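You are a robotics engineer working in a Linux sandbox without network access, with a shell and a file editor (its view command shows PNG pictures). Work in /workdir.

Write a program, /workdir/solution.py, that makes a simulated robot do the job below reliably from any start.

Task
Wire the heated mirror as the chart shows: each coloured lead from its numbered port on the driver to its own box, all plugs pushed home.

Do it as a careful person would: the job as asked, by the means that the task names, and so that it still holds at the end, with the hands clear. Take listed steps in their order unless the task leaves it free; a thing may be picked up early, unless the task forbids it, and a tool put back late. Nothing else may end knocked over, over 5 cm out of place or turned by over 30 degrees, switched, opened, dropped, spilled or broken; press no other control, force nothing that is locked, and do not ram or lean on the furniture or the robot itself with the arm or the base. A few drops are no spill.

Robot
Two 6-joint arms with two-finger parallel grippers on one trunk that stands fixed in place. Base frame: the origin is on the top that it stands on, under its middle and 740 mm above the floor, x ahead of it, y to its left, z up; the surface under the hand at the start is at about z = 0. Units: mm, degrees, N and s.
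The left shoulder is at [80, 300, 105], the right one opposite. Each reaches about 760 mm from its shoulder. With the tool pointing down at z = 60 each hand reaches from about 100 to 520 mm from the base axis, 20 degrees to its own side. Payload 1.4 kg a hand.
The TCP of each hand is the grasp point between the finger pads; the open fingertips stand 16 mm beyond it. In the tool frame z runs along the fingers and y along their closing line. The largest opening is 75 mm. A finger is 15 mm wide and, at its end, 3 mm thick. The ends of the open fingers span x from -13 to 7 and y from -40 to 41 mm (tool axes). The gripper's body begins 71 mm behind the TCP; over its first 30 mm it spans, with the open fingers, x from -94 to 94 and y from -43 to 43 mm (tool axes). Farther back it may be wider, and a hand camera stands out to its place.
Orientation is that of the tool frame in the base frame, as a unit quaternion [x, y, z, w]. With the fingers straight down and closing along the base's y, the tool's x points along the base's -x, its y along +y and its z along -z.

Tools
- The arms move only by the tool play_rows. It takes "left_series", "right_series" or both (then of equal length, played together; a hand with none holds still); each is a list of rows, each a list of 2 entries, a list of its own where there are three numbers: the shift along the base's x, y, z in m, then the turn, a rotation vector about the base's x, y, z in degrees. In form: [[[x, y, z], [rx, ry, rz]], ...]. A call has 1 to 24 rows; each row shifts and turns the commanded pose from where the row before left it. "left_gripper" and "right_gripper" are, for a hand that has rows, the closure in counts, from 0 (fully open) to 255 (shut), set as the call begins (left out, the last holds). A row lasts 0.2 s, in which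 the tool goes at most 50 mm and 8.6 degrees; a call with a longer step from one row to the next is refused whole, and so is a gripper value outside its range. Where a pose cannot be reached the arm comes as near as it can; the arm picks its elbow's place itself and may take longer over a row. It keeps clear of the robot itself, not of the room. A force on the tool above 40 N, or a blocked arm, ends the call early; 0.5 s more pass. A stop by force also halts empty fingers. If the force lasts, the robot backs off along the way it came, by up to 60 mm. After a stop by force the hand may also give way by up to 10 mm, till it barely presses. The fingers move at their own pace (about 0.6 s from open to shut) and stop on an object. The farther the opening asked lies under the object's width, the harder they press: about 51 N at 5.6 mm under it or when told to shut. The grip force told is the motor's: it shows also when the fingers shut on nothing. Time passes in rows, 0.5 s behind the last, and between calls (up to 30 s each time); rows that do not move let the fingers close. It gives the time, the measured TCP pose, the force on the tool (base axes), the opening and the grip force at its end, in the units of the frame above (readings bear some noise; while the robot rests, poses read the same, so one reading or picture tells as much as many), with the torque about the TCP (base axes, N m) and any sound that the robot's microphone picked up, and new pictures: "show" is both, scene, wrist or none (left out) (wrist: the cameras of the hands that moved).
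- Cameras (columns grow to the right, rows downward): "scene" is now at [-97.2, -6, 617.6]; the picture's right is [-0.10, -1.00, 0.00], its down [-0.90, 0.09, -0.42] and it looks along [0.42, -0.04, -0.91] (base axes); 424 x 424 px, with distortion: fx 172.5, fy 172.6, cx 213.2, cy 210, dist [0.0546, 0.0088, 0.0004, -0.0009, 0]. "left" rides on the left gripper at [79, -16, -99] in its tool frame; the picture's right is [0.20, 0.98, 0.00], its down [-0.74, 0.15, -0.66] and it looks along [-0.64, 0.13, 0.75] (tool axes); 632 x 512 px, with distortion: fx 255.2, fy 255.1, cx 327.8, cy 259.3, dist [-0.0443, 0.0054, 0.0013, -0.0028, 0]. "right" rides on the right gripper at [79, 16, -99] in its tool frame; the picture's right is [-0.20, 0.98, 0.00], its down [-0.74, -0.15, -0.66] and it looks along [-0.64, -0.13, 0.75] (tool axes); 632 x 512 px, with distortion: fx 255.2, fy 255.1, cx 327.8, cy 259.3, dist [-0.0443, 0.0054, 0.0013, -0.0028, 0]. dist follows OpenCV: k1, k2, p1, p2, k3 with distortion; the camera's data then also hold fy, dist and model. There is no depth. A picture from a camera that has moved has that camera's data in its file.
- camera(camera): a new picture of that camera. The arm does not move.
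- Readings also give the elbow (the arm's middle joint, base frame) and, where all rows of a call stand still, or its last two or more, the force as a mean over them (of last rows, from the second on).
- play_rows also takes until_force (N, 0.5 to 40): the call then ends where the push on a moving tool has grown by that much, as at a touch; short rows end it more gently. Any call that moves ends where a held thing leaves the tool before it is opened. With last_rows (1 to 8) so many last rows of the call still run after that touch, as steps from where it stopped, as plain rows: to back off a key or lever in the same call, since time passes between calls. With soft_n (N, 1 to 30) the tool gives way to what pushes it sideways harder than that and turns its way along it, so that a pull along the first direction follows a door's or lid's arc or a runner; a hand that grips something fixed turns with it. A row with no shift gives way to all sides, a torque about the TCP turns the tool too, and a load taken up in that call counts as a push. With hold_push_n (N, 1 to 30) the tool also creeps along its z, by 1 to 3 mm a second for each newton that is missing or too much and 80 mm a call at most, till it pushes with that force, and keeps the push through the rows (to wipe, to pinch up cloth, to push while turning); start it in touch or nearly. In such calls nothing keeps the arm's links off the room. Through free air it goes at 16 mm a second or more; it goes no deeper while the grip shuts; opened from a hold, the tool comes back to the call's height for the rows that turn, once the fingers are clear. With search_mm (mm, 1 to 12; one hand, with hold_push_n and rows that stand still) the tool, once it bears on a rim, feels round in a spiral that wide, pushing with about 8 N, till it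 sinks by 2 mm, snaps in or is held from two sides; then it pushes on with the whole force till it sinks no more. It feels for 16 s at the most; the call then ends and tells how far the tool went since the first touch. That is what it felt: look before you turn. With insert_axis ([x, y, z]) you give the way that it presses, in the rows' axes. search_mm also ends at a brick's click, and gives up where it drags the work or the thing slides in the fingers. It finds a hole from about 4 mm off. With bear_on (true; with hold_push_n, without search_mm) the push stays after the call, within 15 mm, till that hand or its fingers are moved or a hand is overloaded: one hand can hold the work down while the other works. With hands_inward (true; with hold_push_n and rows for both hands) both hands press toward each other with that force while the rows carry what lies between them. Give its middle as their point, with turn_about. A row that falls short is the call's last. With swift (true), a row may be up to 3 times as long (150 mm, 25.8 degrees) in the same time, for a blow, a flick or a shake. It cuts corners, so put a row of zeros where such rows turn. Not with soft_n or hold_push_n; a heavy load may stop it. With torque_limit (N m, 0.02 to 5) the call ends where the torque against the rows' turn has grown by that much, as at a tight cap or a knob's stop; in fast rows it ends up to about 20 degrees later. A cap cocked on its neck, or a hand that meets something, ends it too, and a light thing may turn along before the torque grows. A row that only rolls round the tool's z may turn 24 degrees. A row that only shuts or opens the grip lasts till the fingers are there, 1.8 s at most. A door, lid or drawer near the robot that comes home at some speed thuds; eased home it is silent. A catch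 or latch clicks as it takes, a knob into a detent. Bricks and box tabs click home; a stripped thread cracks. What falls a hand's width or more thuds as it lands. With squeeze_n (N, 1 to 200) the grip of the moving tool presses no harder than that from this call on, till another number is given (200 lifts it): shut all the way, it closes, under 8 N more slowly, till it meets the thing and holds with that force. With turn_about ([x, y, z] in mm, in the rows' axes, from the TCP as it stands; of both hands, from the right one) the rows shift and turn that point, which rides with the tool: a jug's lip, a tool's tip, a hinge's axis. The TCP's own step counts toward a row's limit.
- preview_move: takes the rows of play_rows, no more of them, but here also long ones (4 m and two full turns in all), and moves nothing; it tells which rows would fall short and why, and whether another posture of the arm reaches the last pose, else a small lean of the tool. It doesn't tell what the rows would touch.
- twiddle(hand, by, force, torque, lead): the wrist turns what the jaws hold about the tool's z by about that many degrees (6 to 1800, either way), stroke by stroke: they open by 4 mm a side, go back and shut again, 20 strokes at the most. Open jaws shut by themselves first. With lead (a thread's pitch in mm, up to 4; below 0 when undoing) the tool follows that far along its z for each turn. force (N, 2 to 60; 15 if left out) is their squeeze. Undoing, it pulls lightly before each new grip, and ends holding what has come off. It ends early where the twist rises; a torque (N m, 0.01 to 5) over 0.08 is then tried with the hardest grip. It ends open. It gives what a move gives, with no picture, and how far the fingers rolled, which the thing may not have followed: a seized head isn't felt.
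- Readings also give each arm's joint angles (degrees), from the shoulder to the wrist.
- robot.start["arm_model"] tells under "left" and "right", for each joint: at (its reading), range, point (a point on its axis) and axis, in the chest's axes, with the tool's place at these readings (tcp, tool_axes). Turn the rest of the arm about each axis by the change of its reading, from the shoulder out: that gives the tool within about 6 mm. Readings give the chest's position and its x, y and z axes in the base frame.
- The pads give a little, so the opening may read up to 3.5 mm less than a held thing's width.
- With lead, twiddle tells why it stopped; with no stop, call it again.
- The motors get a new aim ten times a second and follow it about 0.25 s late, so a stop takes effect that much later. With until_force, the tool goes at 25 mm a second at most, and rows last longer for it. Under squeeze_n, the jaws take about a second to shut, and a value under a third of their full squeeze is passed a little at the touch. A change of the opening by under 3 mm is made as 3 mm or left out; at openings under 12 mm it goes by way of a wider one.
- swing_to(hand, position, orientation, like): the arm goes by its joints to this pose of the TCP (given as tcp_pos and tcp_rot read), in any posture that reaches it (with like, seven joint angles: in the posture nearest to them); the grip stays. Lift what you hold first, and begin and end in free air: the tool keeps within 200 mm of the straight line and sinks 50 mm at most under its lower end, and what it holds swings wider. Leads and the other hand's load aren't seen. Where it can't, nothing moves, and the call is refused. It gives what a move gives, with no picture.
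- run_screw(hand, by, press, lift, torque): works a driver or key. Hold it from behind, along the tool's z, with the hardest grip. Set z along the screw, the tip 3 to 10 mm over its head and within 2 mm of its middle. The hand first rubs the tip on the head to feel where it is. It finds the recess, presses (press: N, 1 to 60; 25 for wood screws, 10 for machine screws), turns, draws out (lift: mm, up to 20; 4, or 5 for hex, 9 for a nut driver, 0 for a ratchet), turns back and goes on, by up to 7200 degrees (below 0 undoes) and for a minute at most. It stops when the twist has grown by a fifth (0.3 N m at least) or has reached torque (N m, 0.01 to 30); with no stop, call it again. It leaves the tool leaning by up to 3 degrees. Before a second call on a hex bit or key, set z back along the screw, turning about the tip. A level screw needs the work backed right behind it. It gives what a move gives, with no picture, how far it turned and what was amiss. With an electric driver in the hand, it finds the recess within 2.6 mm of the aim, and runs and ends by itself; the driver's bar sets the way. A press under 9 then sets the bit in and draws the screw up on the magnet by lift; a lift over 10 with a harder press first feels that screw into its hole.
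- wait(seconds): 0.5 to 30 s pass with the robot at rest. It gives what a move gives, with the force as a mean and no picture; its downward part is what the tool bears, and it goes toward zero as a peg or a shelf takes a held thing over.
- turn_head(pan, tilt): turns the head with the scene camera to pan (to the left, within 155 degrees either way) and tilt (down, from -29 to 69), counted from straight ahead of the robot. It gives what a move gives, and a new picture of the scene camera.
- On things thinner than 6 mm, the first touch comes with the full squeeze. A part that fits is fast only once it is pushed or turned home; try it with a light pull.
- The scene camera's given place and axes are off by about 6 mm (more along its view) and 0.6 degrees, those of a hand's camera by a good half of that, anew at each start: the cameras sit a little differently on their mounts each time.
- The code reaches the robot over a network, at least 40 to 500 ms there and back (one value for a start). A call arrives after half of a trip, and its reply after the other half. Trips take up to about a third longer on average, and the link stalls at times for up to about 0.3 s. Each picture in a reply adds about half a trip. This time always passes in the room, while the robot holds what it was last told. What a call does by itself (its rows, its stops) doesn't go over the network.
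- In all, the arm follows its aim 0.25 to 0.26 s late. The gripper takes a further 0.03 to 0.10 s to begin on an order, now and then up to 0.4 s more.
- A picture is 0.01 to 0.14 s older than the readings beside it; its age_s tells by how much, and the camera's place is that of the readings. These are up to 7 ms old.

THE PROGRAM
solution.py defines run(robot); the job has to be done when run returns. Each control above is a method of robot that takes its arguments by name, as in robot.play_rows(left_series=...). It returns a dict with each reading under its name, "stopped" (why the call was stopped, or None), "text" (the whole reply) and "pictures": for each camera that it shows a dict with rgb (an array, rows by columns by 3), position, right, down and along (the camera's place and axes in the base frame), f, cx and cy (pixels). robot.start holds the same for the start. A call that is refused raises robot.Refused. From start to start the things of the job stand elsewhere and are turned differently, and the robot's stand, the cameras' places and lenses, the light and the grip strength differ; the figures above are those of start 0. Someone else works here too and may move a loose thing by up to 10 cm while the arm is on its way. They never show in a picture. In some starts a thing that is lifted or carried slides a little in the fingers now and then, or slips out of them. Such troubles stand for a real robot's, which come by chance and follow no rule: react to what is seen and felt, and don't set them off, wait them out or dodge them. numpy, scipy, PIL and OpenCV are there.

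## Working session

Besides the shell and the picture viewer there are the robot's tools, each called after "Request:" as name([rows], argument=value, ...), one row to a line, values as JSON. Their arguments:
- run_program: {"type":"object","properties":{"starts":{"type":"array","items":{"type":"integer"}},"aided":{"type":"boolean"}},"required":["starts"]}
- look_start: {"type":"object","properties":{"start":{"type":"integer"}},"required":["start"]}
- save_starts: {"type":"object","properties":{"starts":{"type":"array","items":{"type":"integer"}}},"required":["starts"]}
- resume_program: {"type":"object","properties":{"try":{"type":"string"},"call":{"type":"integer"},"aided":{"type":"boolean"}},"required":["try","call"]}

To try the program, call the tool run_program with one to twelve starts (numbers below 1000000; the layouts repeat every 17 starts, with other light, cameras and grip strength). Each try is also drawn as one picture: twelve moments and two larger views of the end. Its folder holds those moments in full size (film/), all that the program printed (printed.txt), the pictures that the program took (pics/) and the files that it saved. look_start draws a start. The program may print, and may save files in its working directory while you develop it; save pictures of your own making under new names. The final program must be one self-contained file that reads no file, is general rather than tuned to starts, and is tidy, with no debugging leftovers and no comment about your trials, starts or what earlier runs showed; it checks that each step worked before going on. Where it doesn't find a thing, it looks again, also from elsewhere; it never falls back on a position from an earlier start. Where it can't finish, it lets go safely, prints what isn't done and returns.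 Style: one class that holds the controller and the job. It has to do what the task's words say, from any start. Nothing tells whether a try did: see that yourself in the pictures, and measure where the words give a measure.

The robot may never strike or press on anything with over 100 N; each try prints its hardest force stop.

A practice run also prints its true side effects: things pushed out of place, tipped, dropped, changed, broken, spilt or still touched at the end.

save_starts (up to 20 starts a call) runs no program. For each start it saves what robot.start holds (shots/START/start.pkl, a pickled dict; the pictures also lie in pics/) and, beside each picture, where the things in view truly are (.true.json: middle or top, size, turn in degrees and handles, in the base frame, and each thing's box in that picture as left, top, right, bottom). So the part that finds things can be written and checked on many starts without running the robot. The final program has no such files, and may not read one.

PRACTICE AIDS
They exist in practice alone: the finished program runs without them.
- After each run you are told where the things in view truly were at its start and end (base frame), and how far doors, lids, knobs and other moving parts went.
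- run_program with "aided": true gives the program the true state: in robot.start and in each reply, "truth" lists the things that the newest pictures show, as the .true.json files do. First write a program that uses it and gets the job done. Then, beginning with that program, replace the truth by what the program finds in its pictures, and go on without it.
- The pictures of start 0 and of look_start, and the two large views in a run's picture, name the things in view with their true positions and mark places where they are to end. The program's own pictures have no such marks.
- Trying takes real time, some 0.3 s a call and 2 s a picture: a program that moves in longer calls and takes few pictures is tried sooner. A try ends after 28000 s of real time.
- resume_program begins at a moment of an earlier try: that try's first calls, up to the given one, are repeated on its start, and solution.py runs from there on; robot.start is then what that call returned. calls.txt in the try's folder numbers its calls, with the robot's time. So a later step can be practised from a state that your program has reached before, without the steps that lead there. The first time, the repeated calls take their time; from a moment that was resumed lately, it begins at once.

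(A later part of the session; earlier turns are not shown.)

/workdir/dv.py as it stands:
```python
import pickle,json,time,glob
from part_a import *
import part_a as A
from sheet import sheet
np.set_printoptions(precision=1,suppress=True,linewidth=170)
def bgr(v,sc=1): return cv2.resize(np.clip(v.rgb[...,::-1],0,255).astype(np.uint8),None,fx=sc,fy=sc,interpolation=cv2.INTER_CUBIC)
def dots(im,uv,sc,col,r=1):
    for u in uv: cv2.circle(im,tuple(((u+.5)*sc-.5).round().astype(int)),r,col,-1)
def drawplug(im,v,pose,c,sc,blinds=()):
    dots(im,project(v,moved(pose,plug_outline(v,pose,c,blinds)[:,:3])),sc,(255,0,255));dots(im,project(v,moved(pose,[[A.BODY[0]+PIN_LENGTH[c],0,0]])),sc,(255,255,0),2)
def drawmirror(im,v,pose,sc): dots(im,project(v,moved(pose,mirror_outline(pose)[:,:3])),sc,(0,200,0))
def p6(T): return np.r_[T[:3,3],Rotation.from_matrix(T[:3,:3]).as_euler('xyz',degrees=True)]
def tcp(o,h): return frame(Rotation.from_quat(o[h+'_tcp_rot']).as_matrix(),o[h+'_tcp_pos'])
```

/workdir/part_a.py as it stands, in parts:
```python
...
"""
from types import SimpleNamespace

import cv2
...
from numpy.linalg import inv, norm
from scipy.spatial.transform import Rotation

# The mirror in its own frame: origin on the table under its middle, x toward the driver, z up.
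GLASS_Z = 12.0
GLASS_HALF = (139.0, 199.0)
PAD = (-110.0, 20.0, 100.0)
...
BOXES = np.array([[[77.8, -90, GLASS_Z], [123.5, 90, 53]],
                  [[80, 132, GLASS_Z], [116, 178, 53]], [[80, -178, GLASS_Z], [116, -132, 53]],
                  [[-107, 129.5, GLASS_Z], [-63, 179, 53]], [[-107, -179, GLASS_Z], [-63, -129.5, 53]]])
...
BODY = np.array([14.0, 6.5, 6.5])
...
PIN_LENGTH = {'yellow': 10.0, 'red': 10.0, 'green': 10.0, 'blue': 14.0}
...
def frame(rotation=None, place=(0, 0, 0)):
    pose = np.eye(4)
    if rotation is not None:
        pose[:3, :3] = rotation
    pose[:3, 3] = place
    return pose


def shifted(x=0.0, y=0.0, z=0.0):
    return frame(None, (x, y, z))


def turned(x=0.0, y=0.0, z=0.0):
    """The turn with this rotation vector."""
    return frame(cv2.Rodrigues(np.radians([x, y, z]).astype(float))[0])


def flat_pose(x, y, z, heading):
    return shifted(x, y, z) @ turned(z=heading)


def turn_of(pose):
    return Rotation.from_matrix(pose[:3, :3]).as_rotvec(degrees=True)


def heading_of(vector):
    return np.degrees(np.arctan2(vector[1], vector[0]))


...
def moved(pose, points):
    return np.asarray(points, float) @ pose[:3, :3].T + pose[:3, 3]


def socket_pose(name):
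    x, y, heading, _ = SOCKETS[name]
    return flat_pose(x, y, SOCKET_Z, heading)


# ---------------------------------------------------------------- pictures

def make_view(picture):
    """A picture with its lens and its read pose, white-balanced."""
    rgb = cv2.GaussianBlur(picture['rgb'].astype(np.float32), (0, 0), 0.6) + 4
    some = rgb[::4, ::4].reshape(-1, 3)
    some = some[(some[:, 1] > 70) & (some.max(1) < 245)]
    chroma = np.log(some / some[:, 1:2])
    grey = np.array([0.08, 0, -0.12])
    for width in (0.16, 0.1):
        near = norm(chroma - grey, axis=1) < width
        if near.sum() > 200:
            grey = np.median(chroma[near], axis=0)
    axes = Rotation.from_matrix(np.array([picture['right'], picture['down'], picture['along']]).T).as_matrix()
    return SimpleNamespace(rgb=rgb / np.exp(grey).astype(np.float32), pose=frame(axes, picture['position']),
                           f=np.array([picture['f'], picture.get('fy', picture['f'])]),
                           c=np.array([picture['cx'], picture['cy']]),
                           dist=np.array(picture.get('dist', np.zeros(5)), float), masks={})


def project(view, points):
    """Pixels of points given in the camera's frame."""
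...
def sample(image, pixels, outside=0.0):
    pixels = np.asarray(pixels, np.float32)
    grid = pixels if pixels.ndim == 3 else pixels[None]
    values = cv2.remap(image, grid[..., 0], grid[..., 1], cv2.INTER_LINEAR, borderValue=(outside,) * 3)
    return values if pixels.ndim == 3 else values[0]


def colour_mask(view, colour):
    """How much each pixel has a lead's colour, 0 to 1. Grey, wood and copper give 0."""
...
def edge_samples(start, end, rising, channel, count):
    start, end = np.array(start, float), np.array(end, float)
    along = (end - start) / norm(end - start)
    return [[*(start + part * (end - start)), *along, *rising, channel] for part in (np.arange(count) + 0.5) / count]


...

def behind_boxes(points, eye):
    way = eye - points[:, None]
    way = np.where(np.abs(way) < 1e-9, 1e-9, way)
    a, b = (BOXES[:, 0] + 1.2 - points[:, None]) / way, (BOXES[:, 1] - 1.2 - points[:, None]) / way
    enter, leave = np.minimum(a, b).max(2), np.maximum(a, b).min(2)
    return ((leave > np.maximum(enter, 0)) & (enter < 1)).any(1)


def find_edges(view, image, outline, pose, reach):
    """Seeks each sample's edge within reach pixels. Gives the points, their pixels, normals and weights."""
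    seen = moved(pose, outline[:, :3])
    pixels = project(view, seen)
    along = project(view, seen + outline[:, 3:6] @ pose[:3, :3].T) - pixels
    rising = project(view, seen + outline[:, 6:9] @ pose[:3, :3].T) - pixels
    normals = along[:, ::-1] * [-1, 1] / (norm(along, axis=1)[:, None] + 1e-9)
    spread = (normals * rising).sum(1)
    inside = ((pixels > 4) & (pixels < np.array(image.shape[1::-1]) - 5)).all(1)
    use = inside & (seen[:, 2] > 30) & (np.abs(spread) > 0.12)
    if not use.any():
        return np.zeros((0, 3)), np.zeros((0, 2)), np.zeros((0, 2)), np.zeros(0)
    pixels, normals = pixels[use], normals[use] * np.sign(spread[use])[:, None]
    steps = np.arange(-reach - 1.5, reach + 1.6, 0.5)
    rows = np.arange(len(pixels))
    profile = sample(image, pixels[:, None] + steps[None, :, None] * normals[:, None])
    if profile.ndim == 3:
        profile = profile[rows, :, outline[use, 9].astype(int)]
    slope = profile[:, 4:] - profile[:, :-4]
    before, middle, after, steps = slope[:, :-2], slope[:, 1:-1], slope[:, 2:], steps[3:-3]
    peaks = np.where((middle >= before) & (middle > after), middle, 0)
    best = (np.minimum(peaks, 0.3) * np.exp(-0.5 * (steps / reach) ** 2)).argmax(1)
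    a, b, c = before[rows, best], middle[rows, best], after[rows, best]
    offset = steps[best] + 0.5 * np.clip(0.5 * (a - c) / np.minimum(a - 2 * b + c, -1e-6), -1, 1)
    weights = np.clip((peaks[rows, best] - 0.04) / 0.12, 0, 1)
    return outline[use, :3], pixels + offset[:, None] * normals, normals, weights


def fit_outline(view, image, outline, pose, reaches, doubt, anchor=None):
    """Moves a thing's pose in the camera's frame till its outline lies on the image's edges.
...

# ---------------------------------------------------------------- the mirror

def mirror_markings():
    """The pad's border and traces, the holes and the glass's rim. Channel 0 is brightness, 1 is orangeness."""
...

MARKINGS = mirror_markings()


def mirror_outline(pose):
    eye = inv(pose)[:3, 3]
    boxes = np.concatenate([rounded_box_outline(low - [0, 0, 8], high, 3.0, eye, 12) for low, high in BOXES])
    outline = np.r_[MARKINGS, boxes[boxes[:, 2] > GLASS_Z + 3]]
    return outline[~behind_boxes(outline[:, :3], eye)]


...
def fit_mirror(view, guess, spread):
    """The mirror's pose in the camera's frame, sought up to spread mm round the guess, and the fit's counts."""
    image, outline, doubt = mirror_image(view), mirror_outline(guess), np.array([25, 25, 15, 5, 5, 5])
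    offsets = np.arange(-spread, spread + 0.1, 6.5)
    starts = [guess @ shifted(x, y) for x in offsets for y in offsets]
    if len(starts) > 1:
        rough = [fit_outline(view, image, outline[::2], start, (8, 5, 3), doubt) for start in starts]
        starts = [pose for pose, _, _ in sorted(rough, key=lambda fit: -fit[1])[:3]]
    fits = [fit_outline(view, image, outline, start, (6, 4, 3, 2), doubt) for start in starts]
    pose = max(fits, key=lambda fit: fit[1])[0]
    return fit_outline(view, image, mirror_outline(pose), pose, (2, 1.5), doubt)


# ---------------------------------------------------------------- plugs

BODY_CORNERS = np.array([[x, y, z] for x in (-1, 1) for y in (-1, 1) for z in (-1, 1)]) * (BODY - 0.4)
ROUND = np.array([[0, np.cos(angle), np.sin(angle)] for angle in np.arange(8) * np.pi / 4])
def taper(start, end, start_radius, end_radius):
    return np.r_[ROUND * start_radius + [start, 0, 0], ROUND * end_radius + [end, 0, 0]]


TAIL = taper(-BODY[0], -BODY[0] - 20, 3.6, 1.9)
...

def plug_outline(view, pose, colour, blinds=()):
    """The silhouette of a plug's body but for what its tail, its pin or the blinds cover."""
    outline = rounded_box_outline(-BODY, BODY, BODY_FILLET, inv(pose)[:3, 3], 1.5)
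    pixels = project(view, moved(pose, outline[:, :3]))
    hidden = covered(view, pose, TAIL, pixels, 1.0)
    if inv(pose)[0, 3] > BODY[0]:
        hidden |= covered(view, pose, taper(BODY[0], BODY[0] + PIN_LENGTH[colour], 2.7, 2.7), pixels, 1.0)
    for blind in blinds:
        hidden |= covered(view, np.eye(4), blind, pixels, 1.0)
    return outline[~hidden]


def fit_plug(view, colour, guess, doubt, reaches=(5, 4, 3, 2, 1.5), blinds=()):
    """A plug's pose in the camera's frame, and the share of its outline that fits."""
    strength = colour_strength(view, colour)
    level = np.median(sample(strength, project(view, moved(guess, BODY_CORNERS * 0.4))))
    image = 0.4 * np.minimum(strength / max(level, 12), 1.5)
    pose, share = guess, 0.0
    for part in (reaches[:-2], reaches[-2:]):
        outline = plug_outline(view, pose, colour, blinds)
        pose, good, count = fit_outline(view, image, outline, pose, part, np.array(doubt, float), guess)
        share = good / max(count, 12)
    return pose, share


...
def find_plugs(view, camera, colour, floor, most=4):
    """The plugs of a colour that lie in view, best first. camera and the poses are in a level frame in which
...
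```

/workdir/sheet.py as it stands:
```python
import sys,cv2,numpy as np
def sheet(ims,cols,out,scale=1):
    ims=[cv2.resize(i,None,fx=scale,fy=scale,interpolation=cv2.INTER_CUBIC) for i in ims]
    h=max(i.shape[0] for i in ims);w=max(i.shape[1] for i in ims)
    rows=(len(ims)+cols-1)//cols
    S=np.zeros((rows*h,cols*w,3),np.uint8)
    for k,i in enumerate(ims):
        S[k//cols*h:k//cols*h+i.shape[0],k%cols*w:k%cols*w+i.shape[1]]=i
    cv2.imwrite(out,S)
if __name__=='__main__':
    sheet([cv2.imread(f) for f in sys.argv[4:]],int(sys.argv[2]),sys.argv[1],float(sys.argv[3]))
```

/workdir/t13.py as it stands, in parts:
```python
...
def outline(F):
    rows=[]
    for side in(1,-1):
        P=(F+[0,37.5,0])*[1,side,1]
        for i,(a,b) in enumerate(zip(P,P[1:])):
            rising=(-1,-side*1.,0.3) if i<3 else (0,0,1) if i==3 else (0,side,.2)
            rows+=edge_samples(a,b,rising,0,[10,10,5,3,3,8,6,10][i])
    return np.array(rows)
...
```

```bash
cd /workdir && cp part_a.py part_a_old.py && python3 - <<'EOF'
s=open('part_a.py').read()
s=s.replace("""from scipy.spatial.transform import Rotation
""","""from scipy.sparse.csgraph import connected_components, dijkstra
from scipy.spatial import ConvexHull, cKDTree
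from scipy.spatial.transform import Rotation
""").replace("from types import SimpleNamespace\n","from itertools import product\nfrom types import SimpleNamespace\n")
s=s.replace('''# ---------------------------------------------------------------- pictures
''','''def box_corners(low, high):
    return np.array(list(product(*zip(low, high))), float)


def hidden(solids, points, eye):
    """Which points the convex solids, each given by its faces' equations, hide from eye."""
    covered = np.zeros(len(points), bool)
    for faces in solids:
        outside, rate = points @ faces[:, :3].T + faces[:, 3], (eye - points) @ faces[:, :3].T
        crossing = -outside / np.where(np.abs(rate) < 1e-9, 1e-9, rate)
        enter, leave = np.where(rate < 0, crossing, 0).max(1), np.where(rate < 0, 1, crossing).min(1)
        covered |= leave > np.maximum(enter, 0)
    return covered


# ---------------------------------------------------------------- arms

SIDES = {'left': 1, 'right': -1}
UPPER_ARM, FOREARM, FOREARM_BEND, WRIST_LINK = 264.0, 252.2, 13.76, 74.0
WRIST_TO_TCP = np.array([44.0, 0.0, 166.2])
JOINT_LIMITS = np.array([[-130, -80, 35, -88, -80, -118], [130, 110, 170, 88, 80, 118]])


def arm_base(hand):
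    return np.array([60.0, 300.0 * SIDES[hand], 105.0])


def tool_pose(hand, joints):
    heading, shoulder, elbow, pitch, swing, roll = joints
    return (flat_pose(*arm_base(hand), heading) @ shifted(20) @ turned(y=shoulder) @ shifted(z=UPPER_ARM)
            @ turned(y=elbow - FOREARM_BEND) @ shifted(z=FOREARM) @ turned(y=pitch + FOREARM_BEND - 90)
            @ shifted(WRIST_LINK) @ turned(z=swing) @ turned(x=-roll) @ turned(y=90) @ shifted(*WRIST_TO_TCP))


def joints_for(hand, poses):
    """The inverse of tool_pose, for one pose or a stack of them."""
    axes = np.moveaxis(poses[..., :3, :3], (-2, -1), (0, 1))
    x, y, z = np.moveaxis(poses[..., :3, 3] - poses[..., :3, :3] @ WRIST_TO_TCP - arm_base(hand), -1, 0)
    heading = np.arctan2(y, x)
    out = np.cos(heading) * axes[0] + np.sin(heading) * axes[1]
    across = np.cos(heading) * axes[1] - np.sin(heading) * axes[0]
    swing, dip = np.arcsin(np.clip(across[2], -1, 1)), np.arctan2(-axes[2, 2], out[2])
    along = np.cos(dip) * out[1] - np.sin(dip) * axes[2, 1]
    roll = np.arctan2(-np.sin(dip) * out[1] - np.cos(dip) * axes[2, 1],
                      np.cos(swing) * across[1] - np.sin(swing) * along)
    reach, rise = np.hypot(x, y) - 20 - WRIST_LINK * np.cos(dip), z + WRIST_LINK * np.sin(dip)
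    span = np.hypot(reach, rise)
    lift = np.arccos(np.clip((UPPER_ARM ** 2 + span ** 2 - FOREARM ** 2) / (2 * UPPER_ARM * span), -1, 1))
    bend = np.arccos(np.clip((span ** 2 - UPPER_ARM ** 2 - FOREARM ** 2) / (2 * UPPER_ARM * FOREARM), -1, 1))
    shoulder, elbow = np.arctan2(reach, rise) - lift, bend + np.radians(FOREARM_BEND)
    return np.degrees(np.stack([heading, shoulder, elbow, dip - shoulder - elbow + np.pi / 2, swing, roll], -1))


# ---------------------------------------------------------------- pictures
''')
a=s.index('def behind_boxes');b=s.index('def find_edges')
s=s[:a]+s[b:]
s=s.replace("dist=np.array(picture.get('dist', np.zeros(5)), float), masks={})","dist=np.array(picture.get('dist', np.zeros(5)), float), masks={}, blinds=[])")
s=s.replace("""    use = inside & (seen[:, 2] > 30) & (np.abs(spread) > 0.12)
""","""    use = inside & (seen[:, 2] > 30) & (np.abs(spread) > 0.12)
""")
s=s.replace('''MARKINGS = mirror_markings()


def mirror_outline(pose):''','''MARKINGS = mirror_markings()
BOX_SOLIDS = [ConvexHull(box_corners(low + 1.2, high - 1.2)).equations for low, high in BOXES]


def mirror_outline(view, pose):''')
s=s.replace("    return outline[~behind_boxes(outline[:, :3], eye)]","    points = outline[:, :3]\n    return outline[~hidden(BOX_SOLIDS, points, eye) & ~hidden(view.blinds, moved(pose, points), np.zeros(3))]")
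s=s.replace("mirror_outline(guess)","mirror_outline(view, guess)").replace("mirror_outline(pose), pose","mirror_outline(view, pose), pose")
s=s.replace('''def plug_outline(view, pose, colour, blinds=()):
    """The silhouette of a plug's body but for what its tail, its pin or the blinds cover."""''','''def plug_outline(view, pose, colour):
    """The silhouette of a plug's body but for what its tail, its pin or the gripper covers."""''')
s=s.replace('''    hidden = covered(view, pose, TAIL, pixels, 1.0)
    if inv(pose)[0, 3] > BODY[0]:
        hidden |= covered(view, pose, taper(BODY[0], BODY[0] + PIN_LENGTH[colour], 2.7, 2.7), pixels, 1.0)
    for blind in blinds:
        hidden |= covered(view, np.eye(4), blind, pixels, 1.0)
    return outline[~hidden]''','''    unseen = covered(view, pose, TAIL, pixels, 1.0) | hidden(view.blinds, moved(pose, outline[:, :3]), np.zeros(3))
    if inv(pose)[0, 3] > BODY[0]:
        unseen |= covered(view, pose, taper(BODY[0], BODY[0] + PIN_LENGTH[colour], 2.7, 2.7), pixels, 1.0)
    return outline[~unseen]''')
s=s.replace(", reaches=(5, 4, 3, 2, 1.5), blinds=()):",", reaches=(5, 4, 3, 2, 1.5)):").replace("plug_outline(view, pose, colour, blinds)","plug_outline(view, pose, colour)")
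s=s.replace("BODY_CORNERS = np.array([[x, y, z] for x in (-1, 1) for y in (-1, 1) for z in (-1, 1)]) * (BODY - 0.4)","BODY_CORNERS = box_corners(0.4 - BODY, BODY - 0.4)")
s=s.replace('''# ---------------------------------------------------------------- the mirror
''','''# ---------------------------------------------------------------- the gripper
# A finger in the tool's frame, with y counted outward from its pad.

FINGER_OUTLINE = np.array([(-29.8, 0.6, -15), (-17.1, -0.2, 0), (-7.4, 0, 11), (-4.3, 0, 14.1), (2.1, 0, 14.8),
                           (6.1, 2.5, 12.9), (6.4, 4.6, 0), (6.5, 6.8, -13), (6.9, 13.6, -30)])
FINGER_WAIST = [(-29, 0.2, -13), (-29, 7.5, -13), (10, 0.2, -13), (10, 7.5, -13)]
FINGER_PARTS = [np.array(FINGER_WAIST + [(-6, 0.2, 16.5), (-6, 3, 16.5), (6.5, 0.2, 16), (6.5, 3, 16)]),
                np.array(FINGER_WAIST + [(-48, 0.2, -50), (-48, 26, -50), (13, 0.2, -50), (13, 26, -50)])]
GRIPPER_BODY = box_corners((-200, -52, -200), (14, 52, -46))
FINGERTIP = np.array([-1.0, 0.0, 16.0])


def gripper_solids(tool, gap):
    parts = [(part + [0, gap / 2, 0]) * [1, side, 1] for part in FINGER_PARTS for side in (1, -1)]
    return [ConvexHull(moved(tool, part)).equations for part in parts + [GRIPPER_BODY]]


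def fit_fingers(view, guess, gap):
    """The tool's pose in its camera's frame, from the open fingers, and the share of their outline that fits."""
    rows = []
    for side in (1, -1):
        points = (FINGER_OUTLINE + [0, gap / 2, 0]) * [1, side, 1]
        risings = [(-1, -side, 0.3)] * 3 + [(0, 0, 1)] + [(0, side, 0.2)] * 4
        for start, end, rising, count in zip(points, points[1:], risings, (10, 10, 5, 3, 3, 8, 6, 10)):
            rows += edge_samples(start, end, rising, 0, count)
    image, doubt = 0.7 * np.log(view.rgb.max(2) + 10), np.array([4, 4, 4, 0.35, 0.35, 0.35])
    fits = [fit_outline(view, image, np.array(rows), guess @ shifted(*offset), (9, 6, 4, 3, 2), doubt, guess)
            for offset in np.r_[np.zeros((1, 3)), 4 * np.eye(3), -4 * np.eye(3)]]
    pose, good, count = max(fits, key=lambda fit: fit[1])
    return pose, good / max(count, 1)


# ---------------------------------------------------------------- the mirror
''')
s=s.replace('''# ---------------------------------------------------------------- plugs
''','''def spot_mirror(view):
    """The mirror's rough pose in the base frame, from a wide picture, and how well it matches, up to 1."""
    step = 5.0
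    x, y = np.meshgrid(np.arange(-150, 760, step), np.arange(-760, 760, step), indexing='ij')
    rgb = sample(view.rgb, project(view, moved(inv(view.pose), np.dstack([x, y, np.full_like(x, GLASS_Z + 5)]))), 90)
    wood = np.clip((rgb[..., 0] - rgb[..., 2]) / (0.25 * (rgb[..., 0] + rgb[..., 2])), 0, 1)
    light = rgb.mean(2) / np.median(rgb.mean(2)[wood > 0.7])
    seen = np.dstack([wood, np.clip(light, 0.6, 1.3) * (1 - wood) + wood]).astype(np.float32)
    offsets = np.arange(-280, 281, step)
    grid = np.dstack([*np.meshgrid(offsets, offsets, indexing='ij'), np.zeros((len(offsets),) * 2)])
    best = (0.0, None)
    for heading in range(-60, 61, 3):
        u, v, _ = np.moveaxis(moved(turned(z=-heading), grid), -1, 0)
        glass = (np.abs(u) < GLASS_HALF[0]) & (np.abs(v) < GLASS_HALF[1])
        white = (u > PAD[0]) & (u < PAD[1]) & (np.abs(v) < PAD[2])
        for low, high in BOXES:
            white |= (u > low[0]) & (u < high[0] + 20) & (v > low[1]) & (v < high[1])
        near = (np.abs(u) < GLASS_HALF[0] + 30) & (np.abs(v) < GLASS_HALF[1] + 30)
        template = np.dstack([~glass, np.where(white, 1.3, np.where(glass, 0.6, 1.0))]).astype(np.float32)
        template = (template - template[near].mean(0)) * near[..., None]
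        match = cv2.matchTemplate(seen, template, cv2.TM_CCORR) / (template ** 2).sum()
        _, score, _, (column, row) = cv2.minMaxLoc(match)
        if score > best[0]:
            best = (score, np.array([x[row, 0] + 280, y[0, column] + 280, heading]))
    return best[1], best[0]


# ---------------------------------------------------------------- plugs
''')
open('part_a.py','w').write(s)
EOF
sed -i 's/mirror_outline(pose)/mirror_outline(v,pose)/; s/,blinds=())/)/; s/,c,blinds)/,c)/' dv.py
cat > t14.py <<'EOF'
from dv import *
for s in range(17):
    d=pickle.load(open(f'shots/{s}/start.pkl','rb'));v=make_view(d['pictures']['scene']);t=time.time();p,sc=spot_mirror(v);t=time.time()-t
    T=[t for c in('scene','left','right') for t in json.load(open(f'shots/{s}/pics/000_{c}.true.json'))['things'] if t['name']=='heated mirror']
    print(s,p,'%.2f %.1fs'%(sc,t),p-[*T[0]['centre'][:2],T[0]['yaw']+90] if T else '')
for h in SIDES:
    q=np.array([20,10,100,50,-20,100.]);print(joints_for(h,tool_pose(h,q)),joints_for(h,tcp(d,h)),d[h+'_joint angles'],joints_for(h,np.array([[tcp(d,h)]*3]*2)).shape)
L=pickle.load(open('runs/004_start0/log.pkl','rb'));ims=[]
d=pickle.load(open(f'shots/0/start.pkl','rb'));v=make_view(d['pictures']['left']);T,sh=fit_fingers(v,inv(v.pose)@tcp(d,'left'),75);print(sh)
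for o in (d,L[10][3]):
    v=make_view(o['pictures']['left']);S=gripper_solids(T,o['left_finger_gap'])
    u,w=np.meshgrid(np.arange(0,632,4),np.arange(0,512,4));px=np.c_[u.ravel(),w.ravel()];r=np.c_[(px-v.c)/v.f,np.ones(len(px))]*500
    im=bgr(v);dots(im,project(v,r[hidden(S,r,np.zeros(3))]),1,(0,0,255),0);ims.append(im)
sheet(ims,2,'v/a.png')
EOF
python3 t14.py
```

```text
0 [290. -25.  -9.] 0.59 0.5s [2. 1. 2.]
1 [ 305. -120.    3.] 0.54 0.4s [11. 12.  2.]
2 [300.  15.  -6.] 0.62 0.3s 
3 [ 310. -190.   12.] 0.54 0.2s [ 5. -2.  1.]
4 [330. 175.   3.] 0.52 0.2s 
5 [ 310. -210.   -9.] 0.41 0.2s [10. 10.  2.]
6 [250. -20.  -9.] 0.59 0.2s 
7 [ 320. -145.  -12.] 0.56 0.4s [2. 3. 0.]
8 [ 335. -170.    6.] 0.45 0.2s [14.  3.  2.]
9 [315. 170.   3.] 0.54 0.2s [12.  3.  0.]
10 [240.   5.   6.] 0.64 0.2s [7. 7. 1.]
11 [ 320. -140.    6.] 0.55 0.2s [ 1. 12.  2.]
12 [295.  15.   6.] 0.61 0.2s [ 5.  6. -1.]
13 [290.  70.  -3.] 0.60 0.2s [11.  1.  0.]
14 [ 340. -195.    6.] 0.47 0.2s [23.  4.  3.]
15 [285.  45.   3.] 0.64 0.2s [ 4. 16.  2.]
16 [280. 130.   3.] 0.59 0.2s 
[ 20.  10. 100.  50. -20. 100.] [ 49.4   3.7 103.7  72.6   0.6 -49.5] [-49.4, 3.7, 0.0, 103.7, 72.6, 90.5, -49.5] (2, 3, 6)
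[ 20.  10. 100.  50. -20. 100.] [ 0.4 26.7 73.1 82.   0.2 -0.7] [0.4, 26.7, 0.0, 73.2, 82.0, 89.7, 0.8] (2, 3, 6)
0.9263043661054815
```

View /workdir/v/a.png

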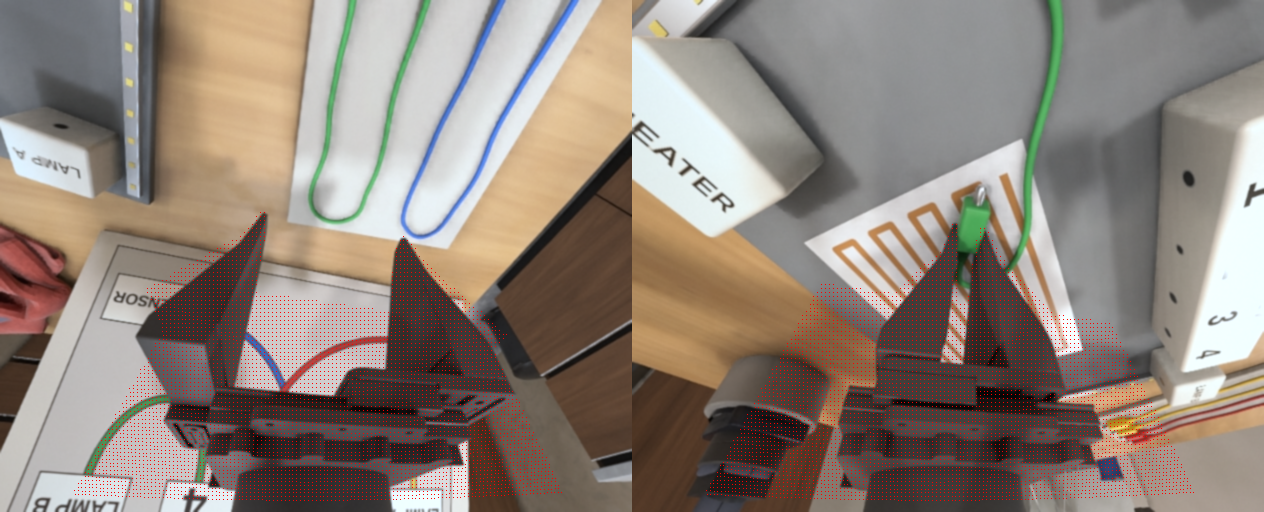

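```bash
cd /workdir && sed -i 's/GRIPPER_BODY = box_corners((-200, -52, -200), (14, 52, -46))/GRIPPER_BODY = box_corners((-200, -46, -200), (12, 46, -64))/; s/(-48, 0.2, -50), (-48, 26, -50), (13, 0.2, -50), (13, 26, -50)/(-50, 0.2, -60), (-50, 27, -60), (12, 0.2, -60), (12, 27, -60)/' part_a.py
cat > part_b.py <<'EOF'


# ---------------------------------------------------------------- the job

OPEN, SHUT = 160, 255
TRAVEL_Z = 115.0
REST = [[0, 0, 0], [0, 0, 0]]


def grip_on(forward, tilt):
    """The tool in the frame of a plug that it holds, with the pin pointing away from the camera or toward it."""
    return (shifted(-4.5, 0, 2.2 - BODY[2]) @ turned(z=0 if forward else 180) @ turned(y=180 - tilt)
            @ shifted(*-FINGERTIP))


def levelled(pose):
    return flat_pose(*pose[:3, 3], heading_of(pose[:, 0]))


class Setback(Exception):
    """A step that did not work out."""


class MirrorWirer:
    def __init__(self, robot):
        self.robot = robot
        self.state = robot.start
        # Learnt as the job goes: how far each arm's six joints are off their readings; the mirror's x, y, heading.
        self.estimate = np.zeros(15)
        self.covariance = np.diag([2.0] * 12 + [15, 15, 3]) ** 2
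        self.residual = {hand: np.eye(4) for hand in SIDES}
        self.read_mount, self.tool_in_camera = {}, {}

    # ---- moving

    def call(self, name, **arguments):
        reply = getattr(self.robot, name)(**arguments)
        if 'time' in reply:
            self.state = reply
        return reply

    @property
    def mirror(self):
        return flat_pose(*self.estimate[12:14], 0, self.estimate[14])

    def offsets(self, hand, estimate=None):
        return (self.estimate if estimate is None else estimate)[slice(0, 6) if hand == 'left' else slice(6, 12)]

    def read_pose(self, hand):
        return frame(Rotation.from_quat(self.state[hand + '_tcp_rot']).as_matrix(), self.state[hand + '_tcp_pos'])

    def tool(self, hand):
        """Where the tool is believed to be."""
        return tool_pose(hand, joints_for(hand, self.read_pose(hand)) + self.offsets(hand)) @ self.residual[hand]

    def gap(self, hand):
        return self.state[hand + '_finger_gap']

    def margin(self, hand, poses):
        """How many degrees the joints keep from their limits at these poses."""
        joints = joints_for(hand, poses) - self.offsets(hand)
        return np.minimum(joints - JOINT_LIMITS[0], JOINT_LIMITS[1] - joints).min(-1)

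    def eased(self, hand, pose):
        """The pose, leaning outward just as far as the arm needs to reach it."""
        heading = heading_of(pose[:3, 3] - arm_base(hand))
        leans = [turned(z=heading) @ turned(y=-angle) @ turned(z=-heading) for angle in range(0, 61, 3)]
        poses = np.array([frame((lean @ pose)[:3, :3], pose[:3, 3]) for lean in leans])
        return poses[np.argmax(np.minimum(self.margin(hand, poses), 4))]

    def play(self, hand, rows, closure=None, **options):
        if closure is not None:
            options[hand + '_gripper'] = closure
        for first in range(0, len(rows), 24):
            reply = self.call('play_rows', **{hand + '_series': rows[first:first + 24]}, **options)
            if reply['stopped']:
                break
        return reply['stopped']

    def move(self, hand, *goals, pace=30.0, **options):
        """Takes the tool through these poses. Gives the reason if it was stopped."""
        path = [self.read_pose(hand)]
        for goal in goals:
            start = joints_for(hand, path[-1])
            end = joints_for(hand, goal @ inv(self.residual[hand])) - self.offsets(hand)
            origin, target = path[-1][:3, 3], tool_pose(hand, end)[:3, 3]
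            trial = [tool_pose(hand, start + part * (end - start)) for part in np.linspace(0, 1, 9)]
            count = int(max(8 * max(norm(b[:3, 3] - a[:3, 3]) / pace, norm(turn_of(b @ inv(a))) / 7)
                            for a, b in zip(trial, trial[1:]))) + 1
            for part in np.arange(1, count + 1) / count:
                pose = tool_pose(hand, start + part * (end - start))
                axes = slice(0 if norm((target - origin)[:2]) < 80 else 2, 3)
                pose[axes, 3] = (origin + part * (target - origin))[axes]
                path.append(pose)
        rows = [[((b[:3, 3] - a[:3, 3]) / 1000).tolist(), turn_of(b @ inv(a)).tolist()] for a, b in zip(path, path[1:])]
        return self.play(hand, rows, **options)

    def go(self, hand, *goals, **options):
        if self.move(hand, *goals, **options):
            raise Setback(f'the {hand} hand was stopped on its way')

    def raised(self, hand, pose, height):
        return self.eased(hand, shifted(z=max(height - pose[2, 3], 0)) @ pose)

    def travel(self, hand, goal, height=TRAVEL_Z, **options):
        """Up, across and down again, with the other arm out of the way."""
        self.park('left' if hand == 'right' else 'right')
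        here = self.tool(hand)
        self.go(hand, self.raised(hand, here, height), self.raised(hand, goal, height), self.eased(hand, goal), **options)

    def park(self, hand):
        goal = flat_pose(*arm_base(hand)[:2], 150, 75 * SIDES[hand]) @ shifted(250) @ turned(y=170)
        here = self.tool(hand)
        if norm(here[:3, 3] - goal[:3, 3]) > 40:
            self.go(hand, self.raised(hand, here, goal[2, 3]), goal, pace=40.0)

    def work_fingers(self, hand, closure, **options):
        self.play(hand, [REST] * 3, closure, **options)

    # ---- looking

    def picture(self, camera):
        return make_view(self.call('camera', camera=camera)['pictures'][camera])

    def calibrate(self, hand):
        """Finds where the camera sits on the hand from its picture of the open fingers."""
        view = self.picture(hand)
        self.read_mount[hand] = inv(view.pose) @ self.read_pose(hand)
        self.tool_in_camera[hand], share = fit_fingers(view, self.read_mount[hand], self.gap(hand))
        return share > 0.75

    def look(self, hand, spread=13.0):
        """A picture from the hand, with the camera's pose; corrects the beliefs where it shows the mirror."""
        view = self.picture(hand)
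        view.blinds = gripper_solids(self.tool_in_camera[hand], self.gap(hand))
        guess = self.tool_in_camera[hand] @ inv(self.tool(hand)) @ self.mirror
        mirror, good, count = fit_mirror(view, guess, spread)
        view.good, view.count = good, count
        view.registered = good > 60 and good > 0.45 * count
        if view.registered:
            self.learn(hand, inv(mirror) @ self.tool_in_camera[hand])
        view.camera = self.tool(hand) @ inv(self.tool_in_camera[hand])
        return view

    def learn(self, hand, seen):
        """A Kalman step with the tool's pose as seen against the mirror."""
        joints = joints_for(hand, self.read_pose(hand))

        def miss(estimate):
            expected = inv(flat_pose(*estimate[12:14], 0, estimate[14])) @ tool_pose(hand, joints + self.offsets(hand, estimate))
            return np.r_[seen[:3, 3] - expected[:3, 3], turn_of(seen @ inv(expected))]

        error = miss(self.estimate)
        slopes = np.array([error - miss(self.estimate + 0.1 * step) for step in np.eye(15)]).T / 0.1
        noise = np.diag([1.5, 1.5, 1.5, 0.4, 0.4, 0.4]) ** 2
        if error @ np.linalg.solve(slopes @ self.covariance @ slopes.T + noise, error) > 30:
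            self.covariance[12:, 12:] += np.diag([30, 30, 8]) ** 2
        gain = self.covariance @ slopes.T @ inv(slopes @ self.covariance @ slopes.T + noise)
        self.estimate = self.estimate + gain @ error
        self.covariance = self.covariance - gain @ slopes @ self.covariance + np.diag([0.02] * 12 + [0.2, 0.2, 0.05]) ** 2
        self.residual[hand] = inv(tool_pose(hand, joints + self.offsets(hand))) @ self.mirror @ seen

    def floor(self, point):
        on_glass = (np.abs(moved(inv(self.mirror), point)[:2]) < GLASS_HALF).all()
        return GLASS_Z if on_glass else 6.0

    def overlook(self, hand, point, height=150.0, spread=13.0, **options):
        """Looks down on a point of the table."""
        heading = heading_of(np.asarray(point) - arm_base(hand)[:2])
        reach = np.clip(norm(np.asarray(point) - arm_base(hand)[:2]) + 25, 200, 470)
        self.travel(hand, flat_pose(*arm_base(hand)[:2], height, heading) @ shifted(reach) @ turned(y=180), **options)
        return self.look(hand, spread)

    def prepare(self):
        for hand in SIDES:
            self.park(hand)
        self.scene = make_view(self.call('turn_head', pan=0, tilt=58)['pictures']['scene'])
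        self.estimate[12:], _ = spot_mirror(self.scene)
        for hand, side in SIDES.items():
            heading = heading_of(self.mirror[:3, 3] - arm_base(hand))
            goal = flat_pose(*moved(self.mirror, (-20, side * 50, 130)), heading) @ turned(y=180)
            self.travel(hand, goal, closure=0)
            self.calibrate(hand)
            self.look(hand, 39.0)

    # ---- handling plugs

    def follow(self, hand, colour, expected, within):
        """Looks for a lying plug near where it is expected."""
        view = self.look(hand)
        plugs = find_plugs(view, view.camera, colour, self.floor)
        near = [plug.pose for plug in plugs if norm(plug.pose[:2, 3] - expected[:2, 3]) < within]
        if not near:
            raise Setback(f'the {colour} plug is not where it was')
        return near[0]

    def take(self, hand, colour, plug, grip):
        """Picks up a lying plug. Gives its pose in the tool's frame."""
        self.travel(hand, shifted(z=60) @ levelled(plug) @ grip, closure=OPEN)
        plug = self.follow(hand, colour, plug, 20)
        self.go(hand, self.eased(hand, shifted(z=20) @ levelled(plug) @ grip))
        plug = self.follow(hand, colour, plug, 10)
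        self.go(hand, levelled(plug) @ grip, pace=8.0)
        plug = self.follow(hand, colour, plug, 10)
        self.work_fingers(hand, SHUT)
        return inv(self.tool(hand)) @ plug
EOF
cat > dev.py <<'EOF'


import pickle, time as _time
np.set_printoptions(precision=1, suppress=True, linewidth=170)
def p6(T): return np.r_[T[:3,3],Rotation.from_matrix(T[:3,:3]).as_euler('xyz',degrees=True)]
class Dev(MirrorWirer):
    def __init__(s,robot):
        super().__init__(robot); s.n=0; s.looks=[]; s.truth=robot.start.get('truth',[])
    def say(s,*a): print('%3d %5.0f'%(s.n,s.state['time']),*a)
    def call(s,name,**k):
        o=super().call(name,**k); s.n+=1
        if o.get('truth'): s.truth=o['truth']
        if o.get('pictures'): s.pic=o['pictures']
        if o.get('stopped'): s.say('STOP',o['stopped'][:110])
        return o
    def true(s,name): return [(t['centre'],t.get('yaw'),t.get('tilt')) for t in s.truth if t['name']==name]
    def look(s,hand,spread=13.0):
        b=s.tool(hand); v=super().look(hand,spread); s.view=v
        s.say('  look',hand[0],'%d/%d'%(v.good,v.count),'' if v.registered else 'NOREG','corr',p6(inv(b)@s.tool(hand)),'F',s.state[hand+'_force'],'gap',s.gap(hand))
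        pic=dict(s.pic[hand]); pic['rgb']=cv2.imencode('.png',pic['rgb'],[cv2.IMWRITE_PNG_COMPRESSION,1])[1]
        s.looks.append(dict(n=s.n,hand=hand,pic=pic,camera=v.camera,mirror=s.mirror,tic=s.tool_in_camera[hand],gap=s.gap(hand),reg=v.registered,truth=s.truth,state={k:x for k,x in s.state.items() if k not in('pictures','truth')}))
        return v
    def save(s): pickle.dump(s.looks,open('looks.pkl','wb'))
EOF
cat > mk.sh <<'EOF'
#!/bin/bash
cat part_a.py part_b.py dev.py "$@" > solution.py
python3 -c "import ast;ast.parse(open('solution.py').read())"
EOF
cat > e4.py <<'EOF'
class X(Dev):
    def follow(s,hand,colour,expected,within):
        p=super().follow(hand,colour,expected,within);s.say('  plug',p6(p),'in tool',p6(inv(s.tool(hand))@p));return p
    def held(s,h,c,g):
        v=s.look(h);p,sh=fit_plug(v,c,s.tool_in_camera[h]@g,(3,1,3,1,5,2));p=inv(s.tool_in_camera[h])@p
        s.say('  held',p6(inv(g)@p),'%.2f'%sh,s.true(c+' plug'));return p
    def job(s):
        s.prepare();s.say(s.estimate,s.true('heated mirror'));cv2.imwrite('scene.png',s.scene.rgb[...,::-1])
        h,c='left','green'
        v=s.overlook(h,moved(s.mirror,(-40,370,0))[:2])
        P=find_plugs(v,v.camera,c,s.floor);P.sort(key=lambda p:p.pose[1,3])
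        for p in P:s.say(p6(p.pose),p.share,p.likeness)
        s.say(s.true('green plug'))
        G=grip_on(False,0);g=s.take(h,c,P[0].pose,G);s.say('want',p6(inv(G)));g=s.held(h,c,g)
        spot=s.mirror@flat_pose(-20,70,18.5,-115)
        s.travel(h,shifted(z=20)@spot@inv(g),pace=20.);g=s.held(h,c,g)
        s.go(h,shifted(z=1)@spot@inv(g),pace=6.);g=s.held(h,c,g)
        s.work_fingers(h,OPEN);s.go(h,shifted(z=50)@s.tool(h));p=s.follow(h,c,spot,30)
        G=grip_on(True,20);g0=s.take(h,c,p,G);s.say('want',p6(inv(G)));g=s.held(h,c,g0)
        g0=inv(G)@shifted(*(G@g0)[:3,3]*[1,0,1])
        def aim(d): return s.mirror@socket_pose('1')@shifted(-BODY[0]-d)@inv(g0)
        def where(): s.held(h,c,g0);s.say('  AT',p6(inv(s.mirror@socket_pose('1'))@s.tool(h)@g0@shifted(BODY[0])))
        s.travel(h,shifted(z=25)@aim(28),pace=20.);where()
        for d in(24,20,16,13,13):s.go(h,aim(d),pace=10.);where()
        for i in range(7):
            s.move(h,aim(10-3*i),pace=1.,until_force=25);where()
        s.work_fingers(h,OPEN);where();s.go(h,s.tool(h)@shifted(z=-50));s.look(h);s.say(s.true(c+' plug'))
def run(robot):
    s=X(robot)
    try:s.job()
    finally:s.save()
EOF
./mk.sh e4.py
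```

```text
(no output)
```

Request:
run_program(starts=[0], aided=true)

```text
start 0: the program crashed; ended at 38 s after 14 calls; force stops 0; side effects: none; picture: runs/006_start0/film.png
truly, at the start (base frame, mm): yellow lead middle [384.0, -384.0, 11.0]; yellow plug middle [262.0, -372.0, 15.0], turned -86.0 degrees; yellow plug middle [265.0, -414.0, 15.0], turned -86.0 degrees; blue lead middle [352.0, 390.0, 11.0]; blue plug middle [230.0, 365.0, 15.0], turned -88.0 degrees; red lead middle [390.0, -468.0, 11.0]; red plug middle [268.0, -456.0, 15.0], turned -86.0 degrees; red plug middle [271.0, -498.0, 15.0], turned -86.0 degrees; green lead middle [355.0, 306.0, 11.0]; green plug middle [234.0, 323.0, 15.0], turned -88.0 degrees; green plug middle [235.0, 281.0, 15.0], turned -88.0 degrees; lead board middle [324.0, 347.0, 4.0], turned -88.0 degrees; cable board middle [357.0, -429.0, 4.0], turned -86.0 degrees; wiring chart middle [612.0, 290.0, 133.0], turned -92.0 degrees; heated mirror middle [288.0, -26.0, 27.0], turned -101.0 degrees; folded green t-shirt middle [615.0, -499.0, 10.0], turned -1.0 degrees
truly, at the end (base frame, mm): yellow lead middle [384.0, -384.0, 11.0]; yellow plug middle [262.0, -372.0, 15.0], turned -86.0 degrees; yellow plug middle [265.0, -414.0, 15.0], turned -86.0 degrees; blue lead middle [352.0, 390.0, 11.0]; blue plug middle [229.0, 407.0, 15.0], turned -88.0 degrees; blue plug middle [230.0, 365.0, 15.0], turned -88.0 degrees; red lead middle [390.0, -468.0, 11.0]; red plug middle [268.0, -456.0, 15.0], turned -86.0 degrees; red plug middle [271.0, -498.0, 15.0], turned -86.0 degrees; green lead middle [355.0, 306.0, 11.0]; green plug middle [234.0, 323.0, 15.0], turned -88.0 degrees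; green plug middle [235.0, 281.0, 15.0], turned -88.0 degrees; lead board middle [324.0, 347.0, 4.0], turned -88.0 degrees; wiring chart middle [612.0, 290.0, 133.0], turned -92.0 degrees; cable board middle [357.0, -429.0, 4.0], turned -86.0 degrees; heated mirror middle [288.0, -26.0, 27.0], turned -101.0 degrees
  7    16   look l 445/486  corr [-4.3  3.9  1.9 -1.5 -0.8 -0.3] F [-1.4, 1.3, -0.8] gap 75.0
 11    28   look r 419/468  corr [ 3.8 -5.9  2.6 -0.3  1.8  2.2] F [-4.2, -4.3, -3.4] gap 75.0
 11    28 [ -0.7   0.1   0.1  -1.1   1.4   0.9  -1.4   0.8  -0.    1.    0.3  -0.8 290.4 -28.8 -12.7] [([288.0, -26.0, 27.0], -101.0, 0)]
[ WARN:0@26.265] global loadsave.cpp:1063 imwrite_ Unsupported depth image for selected encoder is fallbacked to CV_8U.
 14    37   look l 18/24 NOREG corr [-0.  0.  0. -0.  0. -0.] F [-5.2, -0.8, -3.1] gap 75.0
 14    37 [([234.0, 323.0, 15.0], -88.0, 90), ([235.0, 281.0, 15.0], -88.0, 90)]
Traceback (most recent call last):
  File "solution.py", line 759, in run
    try:s.job()
        ~~~~~^^
  File "solution.py", line 743, in job
    G=grip_on(False,0);g=s.take(h,c,P[0].pose,G);s.say('want',p6(inv(G)));g=s.held(h,c,g)
                                    ~^^^
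IndexError: list index out of range
```

```bash
cd /workdir && cat >> dv.py <<'EOF'
def looks(run): return pickle.load(open(glob.glob(f'runs/{run}*/looks.pkl')[0],'rb'))
def lview(e):
    v=make_view(dict(e['pic'],rgb=cv2.imdecode(e['pic']['rgb'],1)));v.blinds=gripper_solids(e['tic'],e['gap']);v.camera=e['camera'];return v
EOF
python3 - <<'EOF'
from dv import *
L=looks('006');e=L[-1];v=lview(e);print(p6(e['camera']),p6(v.pose))
sheet([bgr(v),cv2.imread('runs/006_start0/scene.png'),np.dstack([(colour_mask(v,'green')*255).astype(np.uint8)]*3),bgr(lview(L[0]))],2,'v/a.png')
EOF
```

```text
[277.3 314.1 249.3 135.6   1.3 110.5] [275.3 320.4 250.1 136.7   2.2 110.3]
```

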